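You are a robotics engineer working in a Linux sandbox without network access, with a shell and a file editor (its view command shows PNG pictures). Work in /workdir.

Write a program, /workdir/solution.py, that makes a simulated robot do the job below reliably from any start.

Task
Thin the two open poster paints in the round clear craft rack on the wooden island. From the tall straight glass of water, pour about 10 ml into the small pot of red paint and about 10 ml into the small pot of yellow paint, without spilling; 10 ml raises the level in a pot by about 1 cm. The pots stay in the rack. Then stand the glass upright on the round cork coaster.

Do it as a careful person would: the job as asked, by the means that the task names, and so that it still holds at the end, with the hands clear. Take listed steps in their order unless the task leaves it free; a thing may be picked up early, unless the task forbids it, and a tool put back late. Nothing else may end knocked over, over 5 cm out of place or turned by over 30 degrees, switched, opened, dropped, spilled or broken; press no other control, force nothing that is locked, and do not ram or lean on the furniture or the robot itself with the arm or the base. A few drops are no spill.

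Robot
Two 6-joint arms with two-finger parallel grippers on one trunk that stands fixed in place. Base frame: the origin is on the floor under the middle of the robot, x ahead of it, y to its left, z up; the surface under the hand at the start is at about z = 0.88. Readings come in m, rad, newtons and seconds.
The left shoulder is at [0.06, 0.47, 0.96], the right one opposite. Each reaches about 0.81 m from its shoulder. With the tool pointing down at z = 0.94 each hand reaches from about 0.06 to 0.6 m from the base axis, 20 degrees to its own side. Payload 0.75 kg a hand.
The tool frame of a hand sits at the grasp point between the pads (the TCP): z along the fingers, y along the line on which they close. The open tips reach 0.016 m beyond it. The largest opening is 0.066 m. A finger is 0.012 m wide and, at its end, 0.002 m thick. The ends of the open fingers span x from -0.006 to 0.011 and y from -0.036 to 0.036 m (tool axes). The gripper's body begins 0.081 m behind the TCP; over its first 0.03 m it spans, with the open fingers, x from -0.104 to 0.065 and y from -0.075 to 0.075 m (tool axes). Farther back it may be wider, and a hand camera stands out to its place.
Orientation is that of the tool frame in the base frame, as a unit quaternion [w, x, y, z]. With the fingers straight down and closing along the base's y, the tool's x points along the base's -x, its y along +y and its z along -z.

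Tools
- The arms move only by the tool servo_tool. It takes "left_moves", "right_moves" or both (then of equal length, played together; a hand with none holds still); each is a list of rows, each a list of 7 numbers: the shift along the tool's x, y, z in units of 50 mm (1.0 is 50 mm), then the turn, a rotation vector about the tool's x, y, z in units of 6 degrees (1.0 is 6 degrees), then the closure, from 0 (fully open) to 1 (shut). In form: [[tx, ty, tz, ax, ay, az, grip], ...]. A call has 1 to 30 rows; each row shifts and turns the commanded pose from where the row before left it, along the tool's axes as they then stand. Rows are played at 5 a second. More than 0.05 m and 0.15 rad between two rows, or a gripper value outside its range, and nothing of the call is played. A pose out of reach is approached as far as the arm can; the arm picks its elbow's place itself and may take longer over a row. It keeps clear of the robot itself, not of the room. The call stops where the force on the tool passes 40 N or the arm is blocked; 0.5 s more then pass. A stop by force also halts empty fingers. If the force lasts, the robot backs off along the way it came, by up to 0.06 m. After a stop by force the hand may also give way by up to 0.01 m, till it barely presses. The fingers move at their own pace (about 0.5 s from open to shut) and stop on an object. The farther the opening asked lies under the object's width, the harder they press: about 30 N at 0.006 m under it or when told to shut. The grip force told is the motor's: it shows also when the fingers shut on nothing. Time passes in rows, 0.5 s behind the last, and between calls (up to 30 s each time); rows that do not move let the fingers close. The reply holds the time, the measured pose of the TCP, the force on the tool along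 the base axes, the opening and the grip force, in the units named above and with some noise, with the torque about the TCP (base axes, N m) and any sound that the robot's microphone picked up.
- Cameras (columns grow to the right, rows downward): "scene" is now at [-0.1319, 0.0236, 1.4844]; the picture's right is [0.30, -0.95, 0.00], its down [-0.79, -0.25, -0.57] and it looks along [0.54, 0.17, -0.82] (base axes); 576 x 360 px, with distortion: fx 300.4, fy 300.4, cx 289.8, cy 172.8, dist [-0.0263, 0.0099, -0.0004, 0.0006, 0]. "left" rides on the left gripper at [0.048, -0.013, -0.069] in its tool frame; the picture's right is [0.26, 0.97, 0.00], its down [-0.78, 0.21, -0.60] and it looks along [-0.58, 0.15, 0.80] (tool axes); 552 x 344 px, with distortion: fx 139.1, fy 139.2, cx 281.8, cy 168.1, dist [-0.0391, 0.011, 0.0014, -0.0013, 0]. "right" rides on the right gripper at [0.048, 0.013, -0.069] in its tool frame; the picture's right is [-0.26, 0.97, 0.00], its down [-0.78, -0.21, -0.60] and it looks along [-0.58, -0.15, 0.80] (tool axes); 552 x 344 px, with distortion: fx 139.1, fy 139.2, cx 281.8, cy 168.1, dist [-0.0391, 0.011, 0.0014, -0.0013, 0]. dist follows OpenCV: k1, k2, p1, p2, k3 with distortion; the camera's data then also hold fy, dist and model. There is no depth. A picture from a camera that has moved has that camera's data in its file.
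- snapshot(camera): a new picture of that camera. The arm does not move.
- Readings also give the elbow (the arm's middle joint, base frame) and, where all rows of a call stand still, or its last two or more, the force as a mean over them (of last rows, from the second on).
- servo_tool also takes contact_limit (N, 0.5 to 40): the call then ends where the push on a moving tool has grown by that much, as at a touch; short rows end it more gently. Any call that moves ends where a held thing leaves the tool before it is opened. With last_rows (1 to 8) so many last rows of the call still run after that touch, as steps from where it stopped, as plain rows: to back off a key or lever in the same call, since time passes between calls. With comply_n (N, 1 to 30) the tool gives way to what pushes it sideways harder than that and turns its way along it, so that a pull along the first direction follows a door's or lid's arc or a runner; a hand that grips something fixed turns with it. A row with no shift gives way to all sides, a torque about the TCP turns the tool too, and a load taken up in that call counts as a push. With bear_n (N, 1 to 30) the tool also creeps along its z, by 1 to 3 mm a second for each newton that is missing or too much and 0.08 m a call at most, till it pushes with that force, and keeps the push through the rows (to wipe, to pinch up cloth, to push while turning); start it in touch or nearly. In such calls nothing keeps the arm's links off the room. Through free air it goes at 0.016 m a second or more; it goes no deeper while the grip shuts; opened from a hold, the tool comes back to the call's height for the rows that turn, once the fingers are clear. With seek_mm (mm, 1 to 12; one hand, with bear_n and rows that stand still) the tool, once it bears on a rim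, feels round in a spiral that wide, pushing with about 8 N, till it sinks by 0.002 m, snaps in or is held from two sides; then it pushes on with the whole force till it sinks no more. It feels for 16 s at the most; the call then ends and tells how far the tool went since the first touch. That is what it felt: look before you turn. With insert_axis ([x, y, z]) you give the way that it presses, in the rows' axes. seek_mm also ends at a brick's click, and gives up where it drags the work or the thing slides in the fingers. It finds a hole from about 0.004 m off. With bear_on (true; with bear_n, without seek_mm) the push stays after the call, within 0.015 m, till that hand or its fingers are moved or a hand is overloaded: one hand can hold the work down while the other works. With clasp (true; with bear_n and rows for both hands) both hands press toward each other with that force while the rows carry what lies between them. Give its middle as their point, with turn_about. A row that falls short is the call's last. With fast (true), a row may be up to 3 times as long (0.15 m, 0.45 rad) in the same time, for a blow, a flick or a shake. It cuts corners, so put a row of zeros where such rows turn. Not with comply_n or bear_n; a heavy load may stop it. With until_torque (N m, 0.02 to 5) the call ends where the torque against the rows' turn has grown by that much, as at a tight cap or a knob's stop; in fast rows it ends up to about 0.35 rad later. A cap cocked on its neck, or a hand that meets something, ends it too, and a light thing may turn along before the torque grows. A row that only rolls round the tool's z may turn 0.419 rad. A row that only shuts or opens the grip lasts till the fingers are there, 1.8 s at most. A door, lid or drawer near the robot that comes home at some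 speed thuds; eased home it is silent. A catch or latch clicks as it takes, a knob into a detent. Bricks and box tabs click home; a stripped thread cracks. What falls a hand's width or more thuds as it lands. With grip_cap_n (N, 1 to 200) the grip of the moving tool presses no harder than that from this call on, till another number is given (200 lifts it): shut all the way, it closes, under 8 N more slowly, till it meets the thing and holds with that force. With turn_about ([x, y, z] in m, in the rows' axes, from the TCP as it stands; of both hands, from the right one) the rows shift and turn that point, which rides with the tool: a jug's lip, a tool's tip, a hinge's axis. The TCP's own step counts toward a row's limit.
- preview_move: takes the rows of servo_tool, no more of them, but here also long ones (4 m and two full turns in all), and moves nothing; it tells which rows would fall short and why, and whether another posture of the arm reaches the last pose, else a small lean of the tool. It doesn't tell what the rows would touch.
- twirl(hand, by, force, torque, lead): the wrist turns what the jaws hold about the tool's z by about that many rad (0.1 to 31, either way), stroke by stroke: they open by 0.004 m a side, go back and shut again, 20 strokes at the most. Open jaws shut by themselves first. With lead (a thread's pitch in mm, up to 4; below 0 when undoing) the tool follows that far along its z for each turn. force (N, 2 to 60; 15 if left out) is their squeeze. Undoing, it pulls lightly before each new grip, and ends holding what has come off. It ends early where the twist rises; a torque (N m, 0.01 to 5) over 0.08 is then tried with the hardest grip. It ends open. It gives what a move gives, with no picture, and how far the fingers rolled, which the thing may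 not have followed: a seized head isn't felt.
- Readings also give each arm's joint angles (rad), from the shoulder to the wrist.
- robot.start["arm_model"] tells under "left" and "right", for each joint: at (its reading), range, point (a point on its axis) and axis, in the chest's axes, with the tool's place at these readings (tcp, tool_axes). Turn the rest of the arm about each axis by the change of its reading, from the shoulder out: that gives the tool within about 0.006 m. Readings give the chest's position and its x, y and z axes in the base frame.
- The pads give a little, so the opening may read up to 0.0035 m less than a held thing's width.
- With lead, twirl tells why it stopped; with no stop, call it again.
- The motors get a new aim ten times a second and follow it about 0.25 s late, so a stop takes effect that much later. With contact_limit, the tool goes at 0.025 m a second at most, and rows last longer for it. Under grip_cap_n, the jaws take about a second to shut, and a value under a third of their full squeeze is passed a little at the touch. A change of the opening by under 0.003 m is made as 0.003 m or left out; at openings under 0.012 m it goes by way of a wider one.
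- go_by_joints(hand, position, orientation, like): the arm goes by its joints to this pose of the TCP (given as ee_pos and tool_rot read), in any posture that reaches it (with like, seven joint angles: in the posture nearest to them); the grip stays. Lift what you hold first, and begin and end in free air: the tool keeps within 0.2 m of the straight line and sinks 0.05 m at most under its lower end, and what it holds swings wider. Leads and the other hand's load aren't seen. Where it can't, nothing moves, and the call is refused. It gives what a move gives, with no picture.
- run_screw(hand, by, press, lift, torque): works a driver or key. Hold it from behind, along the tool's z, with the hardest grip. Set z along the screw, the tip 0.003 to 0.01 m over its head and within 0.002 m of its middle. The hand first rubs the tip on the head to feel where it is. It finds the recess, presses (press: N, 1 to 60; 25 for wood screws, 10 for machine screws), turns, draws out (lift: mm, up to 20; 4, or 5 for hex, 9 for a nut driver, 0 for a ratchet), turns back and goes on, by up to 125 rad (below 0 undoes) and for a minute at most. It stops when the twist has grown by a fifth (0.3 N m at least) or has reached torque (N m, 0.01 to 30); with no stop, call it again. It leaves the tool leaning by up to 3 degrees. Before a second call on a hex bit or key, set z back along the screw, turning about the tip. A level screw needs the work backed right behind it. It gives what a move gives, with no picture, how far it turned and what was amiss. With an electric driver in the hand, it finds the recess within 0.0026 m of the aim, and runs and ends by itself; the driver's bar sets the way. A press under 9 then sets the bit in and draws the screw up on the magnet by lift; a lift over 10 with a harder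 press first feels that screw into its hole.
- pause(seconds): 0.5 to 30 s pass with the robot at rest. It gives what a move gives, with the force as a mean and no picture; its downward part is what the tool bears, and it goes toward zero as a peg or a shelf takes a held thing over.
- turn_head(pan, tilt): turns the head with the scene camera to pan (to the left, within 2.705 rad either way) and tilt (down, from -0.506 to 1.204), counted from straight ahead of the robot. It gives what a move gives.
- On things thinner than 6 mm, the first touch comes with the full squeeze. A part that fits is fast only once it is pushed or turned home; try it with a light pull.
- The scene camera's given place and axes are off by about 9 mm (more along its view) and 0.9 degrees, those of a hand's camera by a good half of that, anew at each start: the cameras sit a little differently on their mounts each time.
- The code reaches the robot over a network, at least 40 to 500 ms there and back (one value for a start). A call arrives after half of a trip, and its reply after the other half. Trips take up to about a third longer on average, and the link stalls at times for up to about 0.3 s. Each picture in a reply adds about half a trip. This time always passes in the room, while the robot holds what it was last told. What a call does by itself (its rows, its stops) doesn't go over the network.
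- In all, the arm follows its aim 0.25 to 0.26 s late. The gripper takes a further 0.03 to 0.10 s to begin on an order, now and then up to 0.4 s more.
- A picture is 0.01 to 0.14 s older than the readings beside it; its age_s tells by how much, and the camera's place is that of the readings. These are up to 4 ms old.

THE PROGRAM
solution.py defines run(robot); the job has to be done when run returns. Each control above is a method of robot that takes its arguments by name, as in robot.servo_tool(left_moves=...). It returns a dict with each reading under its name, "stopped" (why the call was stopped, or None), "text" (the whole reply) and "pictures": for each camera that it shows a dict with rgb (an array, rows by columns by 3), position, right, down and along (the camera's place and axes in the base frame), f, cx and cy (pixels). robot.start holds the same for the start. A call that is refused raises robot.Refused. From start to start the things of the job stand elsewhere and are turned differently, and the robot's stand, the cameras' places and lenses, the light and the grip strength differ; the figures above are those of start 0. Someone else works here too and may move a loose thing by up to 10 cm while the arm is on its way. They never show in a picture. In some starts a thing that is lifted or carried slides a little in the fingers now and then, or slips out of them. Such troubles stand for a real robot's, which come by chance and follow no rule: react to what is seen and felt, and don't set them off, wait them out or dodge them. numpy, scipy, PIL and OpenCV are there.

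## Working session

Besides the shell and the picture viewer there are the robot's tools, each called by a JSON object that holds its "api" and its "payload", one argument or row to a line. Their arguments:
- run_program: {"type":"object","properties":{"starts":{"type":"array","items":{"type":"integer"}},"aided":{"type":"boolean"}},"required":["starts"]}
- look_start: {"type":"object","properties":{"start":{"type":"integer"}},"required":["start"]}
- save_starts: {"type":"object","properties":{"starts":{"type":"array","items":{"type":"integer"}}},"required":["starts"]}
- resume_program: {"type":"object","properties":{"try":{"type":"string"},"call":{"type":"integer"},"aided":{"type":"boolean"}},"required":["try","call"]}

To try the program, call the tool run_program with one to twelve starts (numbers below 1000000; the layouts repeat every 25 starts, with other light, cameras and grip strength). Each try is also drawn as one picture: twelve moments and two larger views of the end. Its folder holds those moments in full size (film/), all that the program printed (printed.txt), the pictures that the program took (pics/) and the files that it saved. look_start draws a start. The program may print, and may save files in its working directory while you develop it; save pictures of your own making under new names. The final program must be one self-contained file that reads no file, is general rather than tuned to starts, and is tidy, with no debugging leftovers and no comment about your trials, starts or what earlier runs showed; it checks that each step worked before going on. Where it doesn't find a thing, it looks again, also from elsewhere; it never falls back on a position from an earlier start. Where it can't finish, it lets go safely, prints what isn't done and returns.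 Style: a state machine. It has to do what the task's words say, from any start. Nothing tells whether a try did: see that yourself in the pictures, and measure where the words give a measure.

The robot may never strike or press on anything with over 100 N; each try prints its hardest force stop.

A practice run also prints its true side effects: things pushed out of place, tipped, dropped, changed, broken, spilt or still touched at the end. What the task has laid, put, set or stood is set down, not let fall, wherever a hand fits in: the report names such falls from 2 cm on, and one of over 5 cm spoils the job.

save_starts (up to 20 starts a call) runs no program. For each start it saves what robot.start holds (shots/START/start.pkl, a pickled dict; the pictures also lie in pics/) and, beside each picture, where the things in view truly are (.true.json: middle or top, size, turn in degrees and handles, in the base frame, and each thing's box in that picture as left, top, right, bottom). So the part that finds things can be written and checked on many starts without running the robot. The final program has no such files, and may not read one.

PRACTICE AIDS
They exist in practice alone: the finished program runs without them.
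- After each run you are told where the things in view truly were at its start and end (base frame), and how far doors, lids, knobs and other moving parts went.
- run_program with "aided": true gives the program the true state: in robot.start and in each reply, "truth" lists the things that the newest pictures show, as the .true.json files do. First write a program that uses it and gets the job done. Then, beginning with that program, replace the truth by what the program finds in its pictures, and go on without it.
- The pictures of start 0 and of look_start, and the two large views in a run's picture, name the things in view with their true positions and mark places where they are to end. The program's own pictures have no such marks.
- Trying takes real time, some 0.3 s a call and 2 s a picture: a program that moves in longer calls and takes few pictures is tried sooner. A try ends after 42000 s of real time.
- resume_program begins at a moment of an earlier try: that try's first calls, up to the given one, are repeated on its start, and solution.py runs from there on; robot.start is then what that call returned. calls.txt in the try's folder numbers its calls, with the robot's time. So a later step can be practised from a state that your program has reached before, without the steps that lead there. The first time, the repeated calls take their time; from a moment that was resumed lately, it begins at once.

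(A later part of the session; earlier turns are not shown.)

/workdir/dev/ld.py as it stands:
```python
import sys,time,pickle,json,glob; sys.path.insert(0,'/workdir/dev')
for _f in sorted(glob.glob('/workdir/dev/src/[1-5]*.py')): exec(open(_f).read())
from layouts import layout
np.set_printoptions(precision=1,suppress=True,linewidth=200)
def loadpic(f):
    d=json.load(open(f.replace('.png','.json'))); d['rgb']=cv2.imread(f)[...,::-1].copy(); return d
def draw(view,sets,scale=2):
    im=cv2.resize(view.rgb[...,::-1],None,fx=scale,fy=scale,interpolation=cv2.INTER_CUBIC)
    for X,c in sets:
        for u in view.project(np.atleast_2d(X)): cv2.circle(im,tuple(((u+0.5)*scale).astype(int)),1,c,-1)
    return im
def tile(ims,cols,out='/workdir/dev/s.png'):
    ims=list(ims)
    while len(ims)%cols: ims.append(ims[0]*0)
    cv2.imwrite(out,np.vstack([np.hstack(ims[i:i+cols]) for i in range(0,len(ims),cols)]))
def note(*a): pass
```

```bash
cd /workdir/dev; ls; ls /workdir; wc -l src/*.py pour_wet.txt ../solution.py
```

```text
an14.py
an14b.py
b1.py
b2.py
b3.py
band.py
band2.py
baretest.py
before_wrap.py
build.py
co1.py
co2.py
co3.py
co4.py
coframes.pkl
contact.py
corks.pkl
cotest.py
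crop.py
ctest.py
ctest2.py
ctest3.py
ctest4.py
cyc.py
dk.py
dsim.py
dsim2.py
dsim3.py
dsim4.py
dsim5.py
dsim6.py
dump.py
e1.py
e10.py
e11.py
e12.py
e13.py
e2.py
e3.py
e4.py
e5.py
e6.py
e7.py
e8.py
e9.py
edge.py
em.pkl
em.py
em2.pkl
em2.py
emv.py
emv2.py
ev.py
explore.py
far.py
farx.py
fin.py
fing.py
fing2.py
fitg.py
fitp.py
force.py
force2.py
fov.py
fr14.pkl
fr14b.pkl
g2.py
gdbg.py
gfalse.py
gfit.py
gl1.py
gl2.py
glare.py
gsheet.py
gtest.py
gtune.py
gv.py
gv2.py
gw.py
hook.py
hover.pkl
hs.py
hv.py
last.py
lastframes.pkl
layouts.py
ld.py
lib.py
lib0.py
lib1.py
lint.py
lv.py
m0.png
m1.png
m2.png
mkexp.py
mkhover.py
mkres.py
mkseq.py
mkseq3.py
mont.py
nframes.py
nopour.py
ov.py
ovf.py
pa.py
pe.py
pf.py
pf2.py
plantest.py
potfit.pkl
potfit.py
pots.py
potset.pkl
potset.py
pour_dry.txt
pour_wet.txt
pour_wet_035.txt
pr.py
prof.pkl
prof.py
pshow.py
ptest.py
ptest2.py
py_.py
r212.py
rackov.py
rackov2.py
rackov3.py
rd.py
reach.py
reaim.py
reg.py
reg2.py
reg3.py
reg4.py
rel.py
relmap.py
rep3.py
rep4.py
rimfit.py
rp.py
s.png
s1.png
s2.png
scan.py
scenes.pkl
scenetest.py
seq1.py
seq2.pkl
seq3.pkl
seq3_old.pkl
seqs.pkl
seqs.py
seqv.py
sheet.py
sheet2.py
show.py
sights.pkl
slip.py
solution_035.py
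sq.py
sq2.py
src
src_ctx10
src_ctx11
src_ctx12
src_ctx13
src_ctx15
src_ctx7
src_ctx8
src_ctx9
src_run035
stest.py
sub.py
sv.py
t1.py
t2.py
t3.py
t4.py
tab.py
takes.pkl
takes.py
tk.py
top.py
tq.py
trk.py
truthml.py
tv.py
vis0.py
vis1.py
w216.py
w216b.py
wetframes.pkl
wetn.py
wframes.py
why.py
why2.py
wl.pkl
wl1.py
wl2.py
wl3.py
wl4.py
wshow.py
wtest.py
x_low.py
x_res.py
z.png
zoom.py
dev
pics
runs
shots
solution.py
start0
   105 src/10_base.py
    70 src/20_kin.py
   190 src/30_vision.py
   295 src/32_close.py
   261 src/40_plan.py
   101 src/45_dose.py
   137 src/50_arm.py
   585 src/60_job.py
    34 pour_wet.txt
  1748 ../solution.py
  3526 total
```

```bash
cd /workdir/dev; cat src/45_dose.py; cat pour_wet.txt
```

```text
# ---------------------------------------------------------------- dosing, in millilitres and millimetres

DOSE, MOST_DOSE, LEAST_PORTION, MOST_PORTION = 10.0, 11.0, 1.2, 3.0
ML_PER_MM, TILT_PER_ML = 1.05, 0.14 * DEG
REST_TILT, LAST_PEAK = 66.5 * DEG, 86 * DEG
STEP_WHEN_DRY, STEP_WHEN_HIDDEN = 1.8 * DEG, 0.6 * DEG
GUESSES = 8000


def bell(x, width):
    return np.exp(-0.5 * (x / width) ** 2) / (2.5 * width)


def edge_fit(depth, room, spread, lost_at):
    """How well a reading of the dark band's end fits a liquid that stands `room` under the mouth.

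    Once the pot's neck hides the liquid's edge a false one shows, and from a room of `lost_at` on none at all.
    """
    lost = np.interp(room, [lost_at - 1, lost_at + 1], [0.85, 0.005])
    if depth is None:
        return lost
    true, false = bell(1e3 * depth - room, spread), bell(1e3 * depth - np.maximum(room + 1.5, 4.4), 1.4)
    return (1 - lost) * (true + np.interp(room, [2.5, 5.5], [0.95, 0.05]) * (false - true)) + 0.003


class Dose:
    """How much water a pot has got, and how far to tip the glass for the next portion.

    A trickle scatters in drops, so the water goes in short gushes: the glass is tipped to a peak
    and straight back. A gush grows with how far the peak lies beyond the tilt at which the glass
    begins to run. That tilt is unknown, and the pot's neck hides the last third of the rise, so
    many guesses are carried along and those that fit the pictures are kept (a particle filter).
    """

    def __init__(self, dry):
        self.dry, self.peak, self.rng = dry, 70.5 * DEG, np.random.default_rng(0)
        self.span = 2.7 * DEG * np.exp(self.noise(0.3))
        self.onset = (78 + self.noise(3.2)) * DEG - self.span
        self.shade_gone_at = 11.9 + self.noise(0.7)
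        self.amounts = np.zeros(GUESSES)

    def noise(self, width):
        return width * self.rng.normal(size=GUESSES)

    def given(self):
        return self.amounts.mean()

    def enough(self):
        return self.given() > DOSE - LEAST_PORTION

    def over(self):
        return self.enough() or self.peak > LAST_PEAK

    def portions(self, peak):
        """What a peak gives, by each of the guesses and with the scatter from one gush to the next."""
        beyond = np.maximum(peak + self.noise(0.3 * DEG) - self.onset - TILT_PER_ML * self.amounts, 0)
        return 2.3 * (beyond / self.span) ** 1.8 * np.exp(self.noise(0.2))

    def unsettle(self, angle):
        """The glass has been moved, so its tilt is known less well than before."""
        self.onset = self.onset + self.noise(angle)

    def read(self, level):
        """Keeps the guesses that fit a reading.

        Clouded water hides the wall up to the level. Clear water looks lighter than the bare paint
        did, a thin layer of it reads too high, and the wall shows through it and pales only by degrees.
        """
        amounts, dry = self.amounts, self.dry
        room = 1e3 * dry.depth - amounts / ML_PER_MM
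        bent = np.interp(amounts, [0, 0.3, 5], [0, -0.35, 0.3])
        seen_through = (0.07 + 0.9 * dry.shade) * np.clip((self.shade_gone_at - amounts) / 7, 0, 1)
        clear = edge_fit(level.depth, room + bent, np.where(amounts < 0.1, 0.3, 0.6), -1.0)
        clear = clear * (bell(level.shade - seen_through, 0.035 + 0.07 * seen_through) + 0.05)
        clouded = edge_fit(level.depth, room - 0.2, 0.5, 1.9)
        clouded = clouded * (bell(level.shade - 0.075 * np.maximum(room - 3, 0), 0.04) + 0.05)
        clearness = np.interp(level.surface - dry.surface + 2 * level.unevenness, [0.12, 0.22], [0.01, 0.99])
        fit = clouded + clearness * (clear - clouded)
        kept = self.rng.choice(GUESSES, GUESSES, p=fit / fit.sum())
        self.span, self.onset, self.shade_gone_at, self.amounts = (
            guesses[kept] for guesses in (self.span, self.onset, self.shade_gone_at, amounts))

    def next_peak(self):
        """The greatest tilt that is unlikely to overfill the pot. Each gush loses a few drops, so none is made tiny."""
        wanted = min(DOSE - self.given(), MOST_PORTION)
        highest = self.peak + np.interp(self.given(), [0.5, 6], [STEP_WHEN_DRY, STEP_WHEN_HIDDEN])
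        for peak in np.arange(highest, REST_TILT + DEG, -0.1 * DEG):
            portions = self.portions(peak)
            safe = np.percentile(self.amounts + portions, 95) < MOST_DOSE
            if portions.mean() < (wanted if safe else LEAST_PORTION):
                break
        return peak

    def tip(self, peak):
        """Counts the gush of a peak, and returns the tilts that make it, one for each row."""
        self.peak = peak
        self.unsettle(np.where(self.rng.random(GUESSES) < 0.04, 1.2, 0.2) * DEG)
        self.amounts = self.amounts + self.portions(peak)
        return np.r_[np.arange(peak, REST_TILT, -2.1 * DEG)[::-1], np.arange(peak, REST_TILT, -6 * DEG), REST_TILT]


    def read_level(self):
        """With the glass rolled back, reads how much water the pot has got and decides whether it needs more."""
        colour, hold = self.to_thin[0], self.hold
        dose = self.doses.get(colour)
        view = self.past_glass(self.check_hold())
        if not slid(hold, self.hold):
            self.hold = hold
        elif dose:
            dose.unsettle(DEG)
        self.mouth, _, seen = fit_pot(view, colour, self.mouth, self.pot_up)
        note("gauge", self.mouth * 1e3, self.pot_up[:2] / DEG, seen)
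        level = read_wall(view, self.mouth, self.pot_up)
        if seen < POT_KEPT or level is None or dose is None and (level.depth or 0) < 0.007:
            raise Trouble(f"the level in the {colour} pot does not show")
        dose = self.doses.setdefault(colour, Dose(level))
        dose.read(level)
        note("cycle", colour, dose.peak / DEG, (level.depth or 0) * 1e3, dose.amounts.std(), level.shade, dose.given(), dose.onset.mean() / DEG, tilt_of(self.hold, self.arm.axes, self.pot_up) / DEG, self.lip_miss(self.mouth) * 1e3)
        if dose.over():
            self.rise()
            return self.choose
        return self.pour

    def pour(self):
        """Tips one portion into the pot, first bringing the lip back over it if the arm sagged or the glass slid."""
        arm, colour = self.arm, self.to_thin[0]
        dose, miss = self.doses[colour], self.lip_miss(self.mouth)
        if norm(miss) > 0.01 or not fit_to_pour(self.hold):
            raise Trouble(f"the lip is no longer over the {colour} pot")
        if norm(miss[:2]) > 0.003 or not -0.003 < miss[2] < 0.004:
            arm.settle(arm.place - miss, arm.axes, tries=2)
            arm.relax()
            dose.unsettle(0.3 * DEG)
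        arm.roll(roll_for(self.hold, arm.aimed_axes(), dose.tip(dose.next_peak()), self.pot_up))
        return self.read_level
```

```bash
cd /workdir/dev; cat src/60_job.py
```

```text
# ---------------------------------------------------------------- the job

HEAD_POSES = ((-0.05, 0.85), (-0.4, 0.75), (0.3, 0.9), (-0.15, 0.6), (-0.2, 1.1))

# Least scores for a thing to count as seen, and as kept in sight where it is known to be.
GLASS_SEEN, GLASS_KEPT, OUTLINE_SEEN, OUTLINE_KEPT = 0.62, 0.42, 0.42, 0.3
COASTER_SEEN, CORK_CLEAR, CORK_SEEN, CORK_KEPT = 0.62, 0.52, 0.38, 0.28
POT_SEEN, POT_KEPT = 0.3, 0.2

MOST_AIMS, MOST_TROUBLES, MOST_STEPS = 3, 18, 200


class Job:
    """The state machine. Each state is a method that returns the next state, or None at the end.

    survey -> choose -> take -> choose -> aim -> read_level <-> pour, the same for the
    second pot, then choose -> set_on_coaster -> finish

    Where one arm does not reach both the glass and the next place, or the glass has slid in the
    fingers, stand_aside or put_back sets it on the table to be taken anew. Trouble in a state leads to recover.
    """

    def __init__(self, robot):
        self.robot = robot
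        self.arms = {hand: Arm(robot, hand) for hand in SIDE}
        self.mishaps = (Trouble, robot.Refused, ValueError, IndexError)
        self.world = self.bare = self.home = self.stance = self.table_offset = None
        self.arm, self.hold, self.up = None, None, UP
        self.to_thin, self.pourers, self.doses = ["red", "yellow"], {}, {}
        self.way, self.mouth, self.pot_up = None, None, UP
        self.tried, self.setbacks = [], Counter()
        self.stale = self.doubtful = self.on_coaster = False
        self.troubles, self.relayed = 0, False

    def run(self):
        state, steps = self.survey, 0
        while state is not None:
            steps += 1
            if (steps > MOST_STEPS or self.troubles > MOST_TROUBLES) and state != self.finish:
                state = self.give_up
            note("STATE", state.__name__)
            try:
                state = state()
            except self.mishaps as trouble:
                print(f"{state.__name__}: {trouble}")
                note("TROUBLE", str(trouble), "" if isinstance(trouble, Trouble) else __import__("traceback").format_exc())
                self.troubles += 1
                state = self.recover

    # ------------------------------------------------------------ states

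    def survey(self):
        """With the arms out of the way, finds the rack, the glass and the coaster with the head's camera."""
        for arm in self.arms.values():
            if self.hold is not None and arm is self.arm:
                self.hold_aside()
            else:
                self.park(arm)
        world, former = None, self.world
        for pan, tilt in HEAD_POSES:
            self.robot.turn_head(pan=pan, tilt=tilt)
            view = View(self.robot.snapshot(camera="scene")["pictures"]["scene"])
            rack = None if world else find_rack(view)
            if rack:
                world, self.bare = World(*rack), bare_spots(view)
            if world and world.glass is None and self.hold is None:
                foot, score = find_glass(view, world.pivot)
                note("glass", foot, score)
                known = former and former.glass is not None and norm(foot + former.offset - former.glass) < 0.06
                world.glass = foot if score > (GLASS_KEPT if known else GLASS_SEEN) else None
            if world and world.coaster is None:
                spot, score = find_coaster(view, world.pivot)
                note("coaster from head", spot, score)
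                world.coaster = spot if score > COASTER_SEEN else None
            found = world and (world.glass is not None or self.hold is not None)
            if found and world.coaster is not None:
                break
        if not found:
            self.troubles += 4
            raise Trouble("the rack or the standing glass was not found")
        if former:
            world.shift(former.offset)
            world.coaster = former.coaster if world.coaster is None else world.coaster
        self.world, self.stale = world, False
        return self.choose

    def choose(self):
        """Decides which arm does what next."""
        dose = self.doses.get(self.to_thin[0]) if self.to_thin else None
        if dose and dose.over():
            print(f"The {self.to_thin.pop(0)} paint has got about {dose.given():.1f} ml.")
            self.tried = []
        hand = self.pourer(self.to_thin[0]) if self.to_thin else "right"
        if self.hold is None:
            self.arm = self.arms[hand]
            if self.stance_score(hand, self.world.glass) < (0.0 if self.relayed else 0.014):
                self.arm = max(self.arms.values(), key=lambda arm: self.stance_score(arm.hand, self.world.glass))
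                self.setbacks[hand] += self.relayed
            return self.take
        if self.arm.hand != hand or not self.hold_serves():
            return self.stand_aside
        return self.aim if self.to_thin else self.set_on_coaster

    def take(self):
        """Takes the glass under its rim and lifts it."""
        arm, world = self.arm, self.world
        if arm.grip:
            arm.set_grip(0.0)
        rim, axis = self.sight_glass(self.taking_stance())
        stance = self.taking_stance()
        self.go(arm, stance.before)
        rim, axis = self.standing_glass(arm.look(), rim, axis, 0.04)
        for distance, looks in ((0.045, 1), (0.03, 4), (0.018, 1), (0.0, 1)):
            for _ in range(looks):
                axes = turn_onto(UP, axis) @ standing_pose(USUAL_HOLD, world.glass, stance.azimuth)[1]
                place = stand_off(rim - axes @ USUAL_HOLD.rim, stance.azimuth, distance)
                arm.settle(place, axes, tries=1 if distance else 2, pace=0.2)
                rim, axis = self.standing_glass(arm.look(), rim, axis, 0.025 if distance > 0.04 else 0.018)
                note("aside", (rim - GRIP_UNDER_RIM * axis - arm.place) @ arm.axes * 1e3)
                if abs((rim - GRIP_UNDER_RIM * axis - arm.place) @ arm.axes[:, 1]) < 0.0013:
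                    break
        if norm(rim - arm.place - arm.axes @ USUAL_HOLD.rim) > 0.01:
            raise Trouble("the glass is not between the fingers")
        world.shift((rim - GLASS_HEIGHT * UP - world.glass) * UP)
        self.home, self.table_offset, world.glass = world.glass - world.offset, world.offset, None
        self.hold, self.up = Hold((rim - arm.place) @ arm.axes, axis @ arm.axes), axis
        self.on_coaster, self.stance, self.tried = False, stance, []
        arm.set_grip(1.0)
        self.check_hold()
        self.up = arm.axes @ self.hold.axis
        for rise in (0.025, LIFT - 0.025):
            arm.glide(arm.place + rise * UP, arm.axes)
            self.check_hold()
            if not self.hold_serves():
                return self.put_back
        self.relayed = False
        return self.choose

    def put_back(self):
        """Lowers a glass that has slid in the fingers as it was lifted straight back to where it stood."""
        print("The glass slid in the fingers and is put back.")
        self.troubles += 1
        self.lower(self.home + self.world.offset, self.stance)
        self.let_go(self.stance)
        return self.choose

    def aim(self):
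        """Brings the glass, tilted short of pouring, to the pot, correcting by the pot's picture on the way down."""
        arm, colour = self.arm, self.to_thin[0]
        way = self.pouring_way(colour)
        if way is None or len(self.tried) >= MOST_AIMS:
            print(f"aim: the {arm.hand} hand's grip does not serve for the {colour} pot")
            self.troubles += 2
            self.setbacks[arm.hand, colour] += 1
            del self.pourers[colour]
            return self.stand_aside
        self.tried.append(way)
        self.go(arm, way.hover)
        mouth, up = self.sight_pot(colour), UP
        if not fit_to_pour(self.hold):
            return self.choose
        self.world.shift(mouth - self.world.pots[colour])
        way = self.pouring_way(colour, near=way)
        for above in (0.06, 0.025, 0.008, 0.0, 0.0, 0.0, 0.0):
            hold = self.hold
            place, axes = pouring_pose(hold, mouth, way.azimuth, way.spin, way.height, up)
            arm.settle(raised(arm.hand, hold, place, axes, above), tilted(hold, axes, READY_TILT, up),
                       tries=1 if above else 2)
            view = self.check_hold()
            if slid(hold, self.hold):
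                raise Trouble("the glass slid in the fingers")
            if arm.borne:
                note("borne", way.height)
                way = way._replace(height=way.height + 0.008)
            mouth, axis, seen = fit_pot(self.past_glass(view), colour, mouth, up, 0.015 if above > 0.05 else 0.008)
            note("pot", colour, mouth * 1e3, axis[:2] / DEG, seen)
            if seen < (POT_KEPT if colour in self.doses else POT_SEEN):
                raise Trouble(f"the {colour} pot was lost from sight")
            up = unit(up + 0.4 * (axis - up))
            self.way, self.mouth, self.pot_up = way, mouth, up
            miss = self.lip_miss(mouth)
            note("miss", miss * 1e3)
            if above == 0 and norm(miss[:2]) < 0.002 and -0.002 < miss[2] < 0.004 and not arm.borne:
                break
        if norm(miss[:2]) > 0.004 or not -0.003 < miss[2] < 0.007 or arm.borne:
            raise Trouble(f"the lip could not be brought over the {colour} pot")
        if colour in self.doses:
            self.doses[colour].unsettle(1.5 * DEG)
        arm.relax()
        arm.roll(np.array([0.4, 0.8, 1.0]) * roll_for(self.hold, arm.aimed_axes(), REST_TILT, up))
        return self.read_level

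POUR_STATE

    def stand_aside(self):
        """Stands the glass on the table, for the arm that is needed next to take it."""
        taker = self.pourer(self.to_thin[0]) if self.to_thin else "right"
        self.set_on_table(taker)
        self.relayed = True
        return self.choose if taker == self.arm.hand else self.survey

    def set_on_coaster(self):
        """Stands the glass on the middle of the coaster."""
        arm, world = self.arm, self.world
        if world.coaster is None:
            self.stale = True
            raise Trouble("the coaster was not found")
        former = self.back_to_table()
        stance = self.setting_stance(world.coaster)
        self.go(arm, stance.above, former)
        expected, world.coaster = world.coaster, self.sight_coaster()
        if norm(world.coaster - expected) > 0.04:
            return self.set_on_coaster
        arm.settle(*self.upright_pose(world.coaster + 0.05 * UP, stance.azimuth), tries=1)
        self.follow_coaster(0.03)
        for last in (False, False, True):
            foot = self.lower(world.coaster, stance)
            world.coaster = at_height(world.coaster, foot[2])
            self.follow_coaster(0.025)
            note("touch", (world.coaster - foot) * 1e3)
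            if last or norm(world.coaster - foot) < 0.008:
                break
            arm.glide(arm.place + 0.03 * UP, arm.axes)
        spot, score = find_coaster_below(self.let_go(stance), world.glass, 0.06)
        note("placed", (spot - world.glass) * 1e3, score)
        if score < CORK_SEEN or norm(spot - world.glass) > 0.016:
            raise Trouble("the glass does not stand on the coaster's middle")
        self.on_coaster = True
        return self.finish

    def recover(self):
        """Backs away from whatever went wrong and starts again from a fresh look."""
        self.back_away()
        if self.hold is None:
            return self.survey
        self.check_hold()
        return self.survey if self.stale else self.choose

    def give_up(self):
        """Stands the glass on the table, if it is still held."""
        for _ in range(3):
            try:
                self.back_away()
                if self.hold is not None:
                    self.set_on_table(self.arm.hand)
                break
            except self.mishaps as trouble:
                print(f"give_up: {trouble}")
        return self.finish

    def finish(self):
        """Takes the hands away and tells what is not done."""
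        for arm in self.arms.values():
            try:
                if self.hold is None or arm is not self.arm:
                    self.park(arm)
            except self.mishaps as trouble:
                print(f"finish: {trouble}")
        undone = [f"the {colour} paint has not got its 10 ml" for colour in ("red", "yellow")
                  if colour not in self.doses or not self.doses[colour].enough()]
        undone += [] if self.on_coaster else ["the glass is not on the coaster"]
        print("Not done: " + "; ".join(undone) if undone else "Both paints are thinned; the glass is on the coaster.")

    # ------------------------------------------------------------ choices

    def hold_serves(self):
        return (fit_to_pour if self.to_thin else fit_to_carry)(self.hold)

    def pourer(self, colour):
        """The hand for a pot: the right one, which also reaches the coaster, unless the left does far better."""
        if colour not in self.pourers:
            scores = {hand: max((way.score for way in plan_pours(self.world, hand, USUAL_HOLD, colour)), default=-1)
                      for hand in SIDE}
            note("pourer", colour, scores)
            if max(scores.values()) == -1:
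                self.stale = True
                raise Trouble(f"neither arm reaches the {colour} pot")
            left_holds = self.hold is not None and self.arm.hand == "left"
            scores["right"] += 0.003 if left_holds else 0.004
            self.pourers[colour] = max(SIDE, key=lambda hand: scores[hand] - 0.003 * self.setbacks[hand, colour])
        return self.pourers[colour]

    def stance_score(self, hand, foot, hold=USUAL_HOLD):
        return max((way.score for way in plan_stances(self.world, hand, hold, foot)), default=-1)

    def taking_stance(self):
        """The stance for taking the glass that leaves the wrist wound the right way for the pours to come."""
        arm = self.arm
        pours = [plan_pours(self.world, arm.hand, USUAL_HOLD, colour) for colour in self.to_thin
                 if self.pourer(colour) == arm.hand]

        def worth(stance):
            total = stance.score - 0.001 * effort(arm.q, stance.before)
            for ways in pours:
                total += max((way.score - 0.002 * effort(stance.above, way.hover) for way in ways[:40]
                              if same_winding(stance.above, way.hover)), default=-0.03)
            return total

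        stances = plan_stances(self.world, arm.hand, USUAL_HOLD, self.world.glass)
        if not stances:
            raise Trouble("the glass cannot be reached")
        note("stance", max(stances, key=worth))
        return max(stances, key=worth)

    def bare_place(self, taker):
        """A place on the table where the glass can be set down and then be taken by the hand `taker`.

        It lies near where the glass stood, well in from the table's edge and, since each arm has
< truncated lines 309-311 >
...world
        home, spots = self.home + world.offset, self.bare + world.offset
        inland = spots[:, 0].min(initial=home[0] + 0.03) + 0.035
        clear = (spots[:, 0] < world.pivot[0] + 0.03) & (spots[:, 1] < world.pivot[1])
        clear &= (norm((spots - world.pivot)[:, :2]) > RACK_RADIUS + 0.065) & (norm(spots - shoulder(taker)) < 0.71)
        if world.coaster is not None:
            clear &= norm((spots - world.coaster)[:, :2]) > COASTER_RADIUS + 0.06

        def worth(spot):
            outward = unit(across(spot - shoulder(taker), UP)) * (1 + self.setbacks[taker])
            short = sum(self.stance_score(taker, spot + more * outward) < 0.01 for more in (0.012, 0.024, 0.036))
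            return (min(self.stance_score(arm.hand, spot, self.hold), self.stance_score(taker, spot))
                    - 0.005 * short * (taker != arm.hand) - 0.2 * max(inland - spot[0], 0) - 0.01 * norm(spot - home))

        spot = max([home, *spots[clear][::clear.sum() // 70 + 1]], key=worth)
        note("relay", spot, worth(spot), clear.sum())
        if worth(spot) < -0.025:
            self.stale = True
            raise Trouble("no bare place on the table can be reached")
        return spot

    def setting_stance(self, foot):
        """The stance for setting the glass on a spot, planned a little short if that lies beyond the easy reach."""
        arm = self.arm
        for short in (0.0, 0.012, 0.024, 0.036, 0.05):
            spot = foot + short * unit(across(shoulder(arm.hand) - foot, UP))
            stances = [way for way in plan_stances(self.world, arm.hand, self.hold, spot)
                       if same_winding(arm.q, way.above)]
            if stances:
                return max(stances, key=lambda way: way.score - 0.002 * effort(arm.q, way.above))
        raise Trouble("the place for the glass cannot be reached")

    def pouring_way(self, colour, near=None):
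        """The best way to pour with the present grip, or None. It shuns failed ways, or stays near a given one."""
        arm = self.arm
        ways = [way for way in plan_pours(self.world, arm.hand, self.hold, colour) if same_winding(arm.q, way.hover)
                and (near is None or way.flip == near.flip and np.abs(way.hover - near.hover).max() < 0.5)]

        def worth(way):
            failures = sum(abs(way.azimuth - old.azimuth) < 10 * DEG and way.spin == old.spin
                           for old in self.tried if old is not near)
            return way.score - 0.001 * effort(arm.q, way.hover) - 0.002 * failures

        note("way", *([(w.azimuth / DEG, w.spin / DEG, w.height, w.flip, w.score * 1e3) for w in [max(ways, key=worth, default=near)] if w] or [(0, 0, 0)])[0])
        return max(ways, key=worth, default=near)

    # ------------------------------------------------------------ looking

    def sight_glass(self, stance):
        """Finds the glass anew from above with the hand's camera, and returns its rim and axis."""
        arm, world = self.arm, self.world
        looks = [inverse(arm.hand, world.glass + 0.26 * UP - back * heading(stance.azimuth),
                         side_grip_axes(stance.azimuth, pitch * DEG), stance.flip)
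                 for back, pitch in ((0.13, 40), (0.11, 30), (0.09, 20), (0.07, 12))]
        looks = [q for q, spare in looks if spare > SPARE_REACH and same_winding(q, stance.before) and q[2] < 2.6
                 and ((q > JOINT_LOW + 0.1) & (q < JOINT_HIGH - 0.1)).all() and world.clearance(arm.hand, q) > 0.035]
        for look in looks[:2] or [stance.above]:
            self.go(arm, look)
            view = arm.look()
            rim, axis, score = fit_standing_glass(view, world.glass + GLASS_HEIGHT * UP, UP, 0.06)
            note("sight", (rim - GLASS_HEIGHT * UP - world.glass) * 1e3, axis[:2] / DEG, score, water_shows(view, rim, axis))
            if score > OUTLINE_SEEN and water_shows(view, rim, axis):
                off = (rim - world.glass) * [1, 1, 0]
                self.doubtful = norm(off) > 0.028 and not self.doubtful
                if self.doubtful:
                    raise Trouble("the glass may have been moved")
                world.shift(off)
                return rim, axis
        self.troubles += 2
        raise Trouble("the hand's camera does not show the glass")

    def standing_glass(self, view, rim, axis, reach):
        """Rim and axis of the standing glass, measured anew."""
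        rim, new_axis, score = fit_standing_glass(view, rim, axis, reach)
        note("rim", rim * 1e3, new_axis[:2] / DEG, score, water_shows(view, rim, new_axis))
        if (score < (OUTLINE_KEPT if water_shows(view, rim, new_axis) else OUTLINE_SEEN)
                or angle_between(new_axis, UP) > 14 * DEG):
            raise Trouble("the glass does not stand where it was seen")
        self.world.glass = at_height(rim, self.world.glass[2])
        return rim, unit(axis + new_axis)

    def check_hold(self):
        """Makes sure that the glass is in the fingers and measures how it sits there. Returns the picture."""
        arm = self.arm
        for sunk in (0.0, 0.03, 0.0):
            if not 0.05 < arm.gap < 0.064:
                self.hold, self.world.glass = None, at_height(arm.place, TABLE + self.world.offset[2])
                raise Trouble("the glass is not in the fingers")
            view = arm.look()
            rim, axis, score = fit_held_glass(arm.in_tool(view), self.hold.rim - sunk * self.hold.axis, self.hold.axis)
            note("hold", rim * 1e3, axis / DEG, score)
            seen, known = Hold(rim, axis), self.hold
            if score > (OUTLINE_SEEN if slid(known, seen) else OUTLINE_KEPT):
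                self.hold = seen if slid(known, seen) else Hold((rim + known.rim) / 2, unit(axis + known.axis))
                return view
        raise Trouble("the held glass was not made out")

    def past_glass(self, view):
        arm = self.arm
        return view.behind(glass_mask(view, arm.place + arm.axes @ self.hold.rim, arm.axes @ self.hold.axis))

    def look_round(self, *shifts):
        """Pictures past the held glass: from here, then from each shift (ahead, left, up) that there is room for."""
        arm = self.arm
        start, axes, ahead = arm.place, arm.axes, unit(across(arm.axes[:, 2], UP))
        yield self.past_glass(self.check_hold())
        for shift in np.array(shifts) @ [ahead, np.cross(UP, ahead), UP]:
            place = drawn_in(arm.hand, start + shift, axes)
            if self.world.clearance(arm.hand, arm.solve(place, axes), self.hold) > 0.01:
                arm.settle(place, axes, tries=1)
                yield self.past_glass(self.check_hold())

    def sight_pot(self, colour):
        """The pot's mouth as the hand's camera finds it from high above."""
        expected = self.world.pots[colour]
        for view in self.look_round((-0.035, 0, 0.02), (0, 0.03, 0.01), (0, -0.03, 0.01)):
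            patch = at_height(find_pot(view, colour, expected, 0.08)[0], expected[2])
            mouth, _, seen = max(fit_pot(view, colour, expected, UP, 0.045), fit_pot(view, colour, patch, UP, 0.02),
                                 key=lambda fit: fit[2])
            note("sight pot", (mouth - expected) * 1e3, seen)
            if seen > POT_SEEN and norm(mouth - expected) < 0.07:
                return mouth
        self.stale = True
        raise Trouble(f"the hand's camera does not show the {colour} pot")

    def sight_coaster(self):
        """The coaster's middle as the hand's camera finds it from above, where the glass may hide most of it."""
        sights = []
        for view in self.look_round((0.045, 0, 0), (0.02, -0.04, 0), (0.02, 0.04, 0)):
            sights.append(find_coaster_below(view, self.world.coaster, 0.13))
            note("coaster", sights[-1][0] * 1e3, sights[-1][1])
            if sights[-1][1] > CORK_CLEAR:
                break
        spot, score = max(sights, key=lambda sight: sight[1])
        if score < CORK_SEEN:
            self.stale = True
            raise Trouble("the hand's camera does not show the coaster")
        return spot

    def follow_coaster(self, reach):
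        """Makes sure that the coaster is still under the glass, and corrects its place if it shows clearly."""
        spot, score = find_coaster_below(self.past_glass(self.check_hold()), self.world.coaster, reach)
        note("coaster", spot * 1e3, score)
        if score < CORK_KEPT:
            self.stale = True
            raise Trouble("the coaster is not under the glass")
        if score > CORK_CLEAR:
            self.world.coaster = spot

    def lip_miss(self, mouth):
        """How far the lip would be from its planned place if the glass were now rolled to the tilt for pouring."""
        up = self.pot_up
        axes = tilted(self.hold, self.arm.axes, POUR_TILT, up)
        axis = axes @ self.hold.axis
        lip = self.arm.place + axes @ self.hold.rim - GLASS_RADIUS * unit(across(up, axis))
        return lip - (mouth + self.way.height * up - LIP_BACK * unit(across(axis, up)))

    # ------------------------------------------------------------ moving

    def go(self, arm, goal, *other_worlds):
        hold = self.hold if arm is self.arm else None
        route = plan_route((self.world, *other_worlds), arm.hand, hold, arm.q, goal)
        note("route", arm.hand, arm.q, route)
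        if route is None:
            raise Trouble(f"the {arm.hand} arm has no clear way")
        arm.travel(route, 1.0 if hold is None else 0.7)

    def park(self, arm):
        if arm.place[2] < TABLE + 0.24:
            arm.glide(drawn_in(arm.hand, at_height(arm.place, TABLE + 0.25), arm.axes), arm.axes, 0.7)
        if np.abs(arm.q - PARKED).max() > 0.15:
            if self.world is None:
                arm.travel([PARKED])
            else:
                self.go(arm, PARKED)

    def hold_aside(self):
        """Holds the glass up at the arm's own side, out of the head's view of the table."""
        arm = self.arm
        aside = [inverse(arm.hand, *standing_pose(self.hold, shoulder(arm.hand) + [0.36, 0, 0.1], azimuth), flip)[0]
                 for azimuth, flip in grid((-0.6, 0.6), (1, -1))]
        self.go(arm, min(aside, key=lambda q: effort(arm.q, q) + 10 * (not same_winding(arm.q, q))))

    def back_away(self):
        """Takes the held glass up, or draws the open fingers back from the standing one."""
        arm = self.arm
        if self.hold is not None:
            self.rise()
        elif arm is not None and arm.place[2] < TABLE + 0.19:
            arm.set_grip(0.0)
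            arm.glide(arm.place - STAND_OFF * arm.axes[:, 2], arm.axes)

    def rise(self):
        """Rolls the held glass back from a pouring tilt and takes it up, clear of the rack."""
        arm, hold = self.arm, self.hold
        if tilt_of(hold, arm.axes, self.pot_up) > READY_TILT + 2 * DEG:
            arm.roll(np.array([0.3, 0.6, 0.85, 1.0]) * roll_for(hold, arm.axes, READY_TILT, self.pot_up))
        place, axes = arm.place, arm.axes
        height = TABLE + 0.21 + self.world.offset[2] - place[2]
        if height > 0.03:
            arm.glide(place + 0.03 * UP, axes)
            easier = tilted(hold, axes, HOVER_TILT) if tilt_of(hold, axes) > HOVER_TILT else axes
            arm.glide(raised(arm.hand, hold, place, easier, height), easier, 0.5)

    def back_to_table(self):
        """Shifts the world back to how the arm found it at the glass, since its errors at a pot are others.

        Returns the world as it was, which still holds where the arm now is.
        """
        former = copy(self.world)
        self.world.shift(self.table_offset - self.world.offset)
        return former

    def set_on_table(self, taker):
        """Stands the glass on bare table, well in from its edge."""
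        former = self.back_to_table()
        foot = self.bare_place(taker)
        stance = self.setting_stance(foot)
        self.go(self.arm, stance.above, former)
        margin = table_margin(self.past_glass(self.check_hold()), foot)
        note("margin", margin * 1e3)
        if margin < GLASS_RADIUS + 0.007:
            self.table_offset = self.table_offset + [GLASS_RADIUS + 0.014 - margin, 0, 0]
            raise Trouble("the place for the glass is too near the table's edge")
        self.lower(foot, stance)
        self.let_go(stance)

    def upright_pose(self, foot, azimuth):
        """Tool pose for the glass upright on a spot, by the vertical that was measured when it was taken."""
        axes = turn_onto(UP, self.up) @ standing_pose(self.hold, foot, azimuth)[1]
        return foot + GLASS_HEIGHT * self.up - axes @ self.hold.rim, axes

    def lower(self, foot, stance):
        """Lowers the glass on to a spot until it is borne, and returns where its foot then is."""
        arm = self.arm
        self.check_hold()
        place, axes = self.upright_pose(foot, stance.azimuth)
        over = np.clip(arm.place[2] - place[2], 0, 0.03)
        arm.settle(place + over * UP, axes, tries=2)
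        arm.glide(place + 0.6 * over * UP, axes, 0.15)
        stalled, drift = 0, arm.drift
        while stalled < (1 if arm.borne else 3):
            height, (aim_place, aim_axes) = arm.place[2], forward(arm.hand, arm.aim)[:2]
            arm.play(np.array([arm.solve(aim_place - s * UP, aim_axes) for s in (0.002, 0.004, 0.006)]))
            note("lower", (arm.place - place) * 1e3, arm.borne)
            stalled = stalled + 1 if height - arm.place[2] < 0.002 else 0
            if arm.place[2] < place[2] - 0.04 or aim_place[2] < place[2] - 0.08:
                raise Trouble("the glass did not come to stand")
        arm.drift = drift
        arm.relax()
        return arm.place + arm.axes @ (self.hold.rim - GLASS_HEIGHT * self.hold.axis)

    def let_go(self, stance):
        """Lets go of the standing glass and backs away. Returns a picture of what lies round it.

        A glass that was set down a little aslant leans on one finger, so the hand gives way to it as it leaves.
        """
        arm, hold = self.arm, self.hold
        rim, axis = arm.place + arm.axes @ hold.rim, arm.axes @ hold.axis
        arm.set_grip(0.0)
        self.hold, self.world.glass = None, rim - GLASS_HEIGHT * UP
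        for back in (0.0, 0.003, 0.007, 0.01, STAND_OFF - 0.02):
            rim, axis, _ = fit_standing_glass(arm.look(), rim, axis, 0.008, 3.5 * DEG)
            aside = across(rim - arm.place, axis) @ arm.axes[:, 1] - across(hold.rim, hold.axis)[1]
            note("lean", aside * 1e3, (rim - GLASS_HEIGHT * UP - self.world.glass) * 1e3, axis[:2] / DEG, _)
            place = arm.place + 1.5 * np.clip(aside, -0.0025, 0.0025) * arm.axes[:, 1]
            arm.glide(stand_off(place, stance.azimuth, back), arm.axes, 0.2)
        view = arm.look()
        rim, axis = self.standing_glass(view, rim, axis, 0.015)
        self.world.glass = rim - GLASS_HEIGHT * axis
        return view.behind(glass_mask(view, rim, axis))


def run(robot):
    Job(robot).run()
```

```bash
cd /workdir/dev; ls ../runs | tail -3; ls ../runs/039* | head -30; cat lv.py seqv.py rd.py wetn.py rp.py sheet2.py
```

```text
039_start233
039_start234
039_start235
../runs/039_start224:
calls.txt
film
film.png
pics
printed.txt
solution.py

../runs/039_start225:
calls.txt
film
film.png
pics
printed.txt
solution.py

../runs/039_start226:
calls.txt
film
film.png
pics
printed.txt
solution.py

../runs/039_start227:
calls.txt
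film
film.png
pics
printed.txt
# last close picture of each pot, from the pictures of a try alone
exec(open('/workdir/dev/ld.py').read())
def frames(d):
    out={}
    for f in sorted(glob.glob(d+'/pics/*_left.png')+glob.glob(d+'/pics/*_right.png'),key=lambda f:int(f.split('/')[-1].split('_')[0])):
        p=loadpic(f); v=View(p)
        if v.place[2]>1.06: continue
        for c in('red','yellow'):
            m=(paintness(v.rgb,c)>0.45).astype(np.uint8); m=cv2.morphologyEx(m,cv2.MORPH_CLOSE,np.ones((15,15),np.uint8)); n,lab,st,ce=cv2.connectedComponentsWithStats(m)
            if n>1:
                k=1+st[1:,4].argmax()
                if st[k,4]>2200 and abs(v.axes[0][2])>0.55: out.setdefault(c,[]).append((f,v,ce[k],st[k]))
    return out
ims=[]; S=int(sys.argv[2])
for d in sorted(glob.glob('/workdir/runs/%s_*'%sys.argv[1])):
    F=frames(d); txt=open(d+'/printed.txt').read()
    for c in('red','yellow'):
        if c not in F: continue
        import re; g=re.search(c+r' paint has got about ([\d.]+)',txt)
        for f,v,ce,st in (F[c][-1],):
            up=v.axes@UP; ang=np.degrees(np.arctan2(up[0],-up[1])); M=cv2.getRotationMatrix2D(tuple(ce),ang,S/125); M[:,2]+=S/2-ce
            im=cv2.warpAffine(v.rgb[...,::-1],M,(S,S),flags=cv2.INTER_CUBIC); cv2.putText(im,d.split('start')[-1]+' '+(g.group(1) if g else '-'),(3,14),0,0.5,(255,255,255),1); ims.append(im)
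tile(ims,6)
# all close pictures of a pot in a try, from the pictures alone
import sys; a=sys.argv[1:]; sys.argv=['x','none','240']
exec(open('/workdir/dev/lv.py').read().split('ims=[]; S=')[0])
S=int(a[0]); cols=int(a[1]); ims=[]
for spec in a[2:]:
    r,c=spec.split(':'); c={'r':'red','y':'yellow'}[c]; F=frames('/workdir/runs/'+r.replace('/','_start'))
    for f,v,ce,st in F.get(c,[]):
        up=v.axes@UP; ang=np.degrees(np.arctan2(up[0],-up[1])); M=cv2.getRotationMatrix2D(tuple(ce),ang,S/190); M[:,2]+=np.array([S/2,S*0.62])-ce
        im=cv2.warpAffine(v.rgb[...,::-1],M,(S,S),flags=cv2.INTER_CUBIC); cv2.putText(im,r[4:]+' '+f.split('/')[-1][:3],(3,14),0,0.5,(255,255,255),1); ims.append(im)
tile(ims,cols); print(len(ims))
import sys; a=sys.argv[1:]; sys.argv=['x','none','240']
exec(open('/workdir/dev/lv.py').read().split('ims=[]; S=')[0])
def mouth_of(v,c,ce):
    p=v.picture; d=unit(v.axes.T@np.array([(ce[0]-p['cx'])/p['f'],(ce[1]-p['cy'])/p['fy'],1])); g=v.place+d*(POT_TOP-0.008-v.place[2])/d[2]
    m,ax,s=fit_pot(v,c,at_height(g,POT_TOP),UP,0.03)
    for _ in range(2): m,ax,s=fit_pot(v,c,m,ax)
    return m,ax,s
for spec in a:
    r,c=spec.split(':'); c={'r':'red','y':'yellow'}[c]; F=frames('/workdir/runs/'+r.replace('/','_start')); print(spec); s0=None
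    for f,v,ce,st in F.get(c,[])[3:]:
        m,ax,s=mouth_of(v,c,ce); l=read_wall(v,m,ax)
        if l: s0=s0 or l.surface; print('  ',f.split('/')[-1][:3],'seen %.2f d%.1f sh%.2f surf%.2f un%.2f'%(s,(l.depth or 0)*1e3,l.shade,l.surface-s0,l.unevenness))
import sys; pre=sys.argv[1:]; sys.argv=['x']
exec(open('/workdir/dev/rd.py').read().split('for spec in a')[0])
def one(d):
    F=frames(d); out=[]
    for c in('red','yellow'):
        R=[]
        for f,v,ce,st in F.get(c,[])[2:]:
            try: m,ax,s=mouth_of(v,c,ce); l=read_wall(v,m,ax)
            except Exception: continue
            if l and s>0.2: R.append(((l.depth or 0)*1e3,l.shade))
        if not R: out.append(0); continue
        R=np.array(R); dry=np.median(R[:3,0]); k=np.flatnonzero(R[:,0]>dry-0.55)
        k=k[k<np.r_[np.flatnonzero(R[:,0]<dry-3),99][0]]
        out.append(len(R)-1-int(k.max()))
    return d.split('/')[-1],out,sum(out)
from multiprocessing import Pool
for r in Pool(2).imap(one,sorted(sum((glob.glob('/workdir/runs/%s_*'%p) for p in pre),[]))): print(*r,end=' | ')
exec(open('/workdir/dev/ld.py').read())
np.set_printoptions(precision=1, suppress=True)
class Rec:
    """pictures of a final-build try, with calibrated mounts"""
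    def __init__(s,run):
        s.R='/workdir/runs/'+run.replace('/','_start')+'/pics/'; s.m={}
        s.files=sorted(glob.glob(s.R+'*_left.png')+glob.glob(s.R+'*_right.png'),key=lambda f:int(f.split('/')[-1].split('_')[0]))
        for hand in SIDE:
            fs=[f for f in s.files if hand in f.split('/')[-1] and '/000' not in f]
            if fs:
                p,T,nv=s.nominal(fs[0]); m=fit_mount(nv); s.m[hand]=(m,finger_mask(m))
    def nominal(s,f):
        hand='left' if 'left' in f.split('/')[-1] else 'right'; sd=SIDE[hand]
        mp=np.array([0.048,0.013*sd,-0.069]); mA=np.array([[-0.26*sd,0.97,0],[-0.78,-0.21*sd,-0.6],[-0.58,-0.15*sd,0.8]])
        u,_,vt=np.linalg.svd(mA); mA=u@vt
        v=View(loadpic(f)); T=v.axes.T@mA; u,_,vt=np.linalg.svd(T); T=u@vt; p=v.place-T@mp
        return p,T,View(v.picture,mp,v.axes@T)
    def get(s,n,hold=USUAL_HOLD):
        f=[f for f in s.files if int(f.split('/')[-1].split('_')[0])==n][0]; hand='left' if 'left' in f.split('/')[-1] else 'right'
        p,T,nv=s.nominal(f); m,fi=s.m[hand]
        view=View(nv.picture,p+T@m.place,m.axes@T.T,fi)
        rim,axis,sc=fit_held_glass(View(nv.picture,m.place,m.axes),hold.rim,hold.axis)
        return view.behind(glass_mask(view,p+T@rim,T@axis)),Hold(rim,axis),sc,p,T
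def crop(v,sets,c,half=70,scale=3,label=''):
    im=draw(v,sets,scale); u=(v.project(c)*scale).astype(int); im=cv2.copyMakeBorder(im,*[half*scale]*4,cv2.BORDER_CONSTANT)
    u=np.clip(u,0,[552*scale,344*scale]); im=im[u[1]:u[1]+2*half*scale,u[0]:u[0]+2*half*scale].copy(); cv2.putText(im,label,(3,16),0,0.55,(0,0,255),2); return im
import sys,cv2,numpy as np,glob
R='/workdir/runs/'+sys.argv[1].replace('/','_start')+'/pics/'; cols=int(sys.argv[2]); sc=float(sys.argv[3]); ims=[]
for n in sys.argv[4:]:
    f=glob.glob(R+'%03d_*.png'%int(n))[0]; im=cv2.resize(cv2.imread(f),(int(552*sc),int(344*sc)),interpolation=cv2.INTER_CUBIC); cv2.putText(im,n,(4,18),0,0.6,(0,0,255),2); ims.append(im)
while len(ims)%cols: ims.append(ims[0]*0)
cv2.imwrite('/workdir/dev/s.png',np.vstack([np.hstack(ims[i:i+cols]) for i in range(0,len(ims),cols)]))
```

```bash
cd /workdir/dev; for s in 227 232; do echo == $s; cat ../runs/039_start$s/printed.txt; done; python lv.py 039 240
```

```text
== 227
The red paint has got about 10.3 ml.
aim: the glass slid in the fingers
pour: the lip is no longer over the yellow pot
aim: the glass slid in the fingers
aim: the right hand's grip does not serve for the yellow pot
aim: the yellow pot was lost from sight
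The yellow paint has got about 16.0 ml.
Both paints are thinned; the glass is on the coaster.
== 232
The red paint has got about 12.0 ml.
The yellow paint has got about 9.1 ml.
Both paints are thinned; the glass is on the coaster.
```

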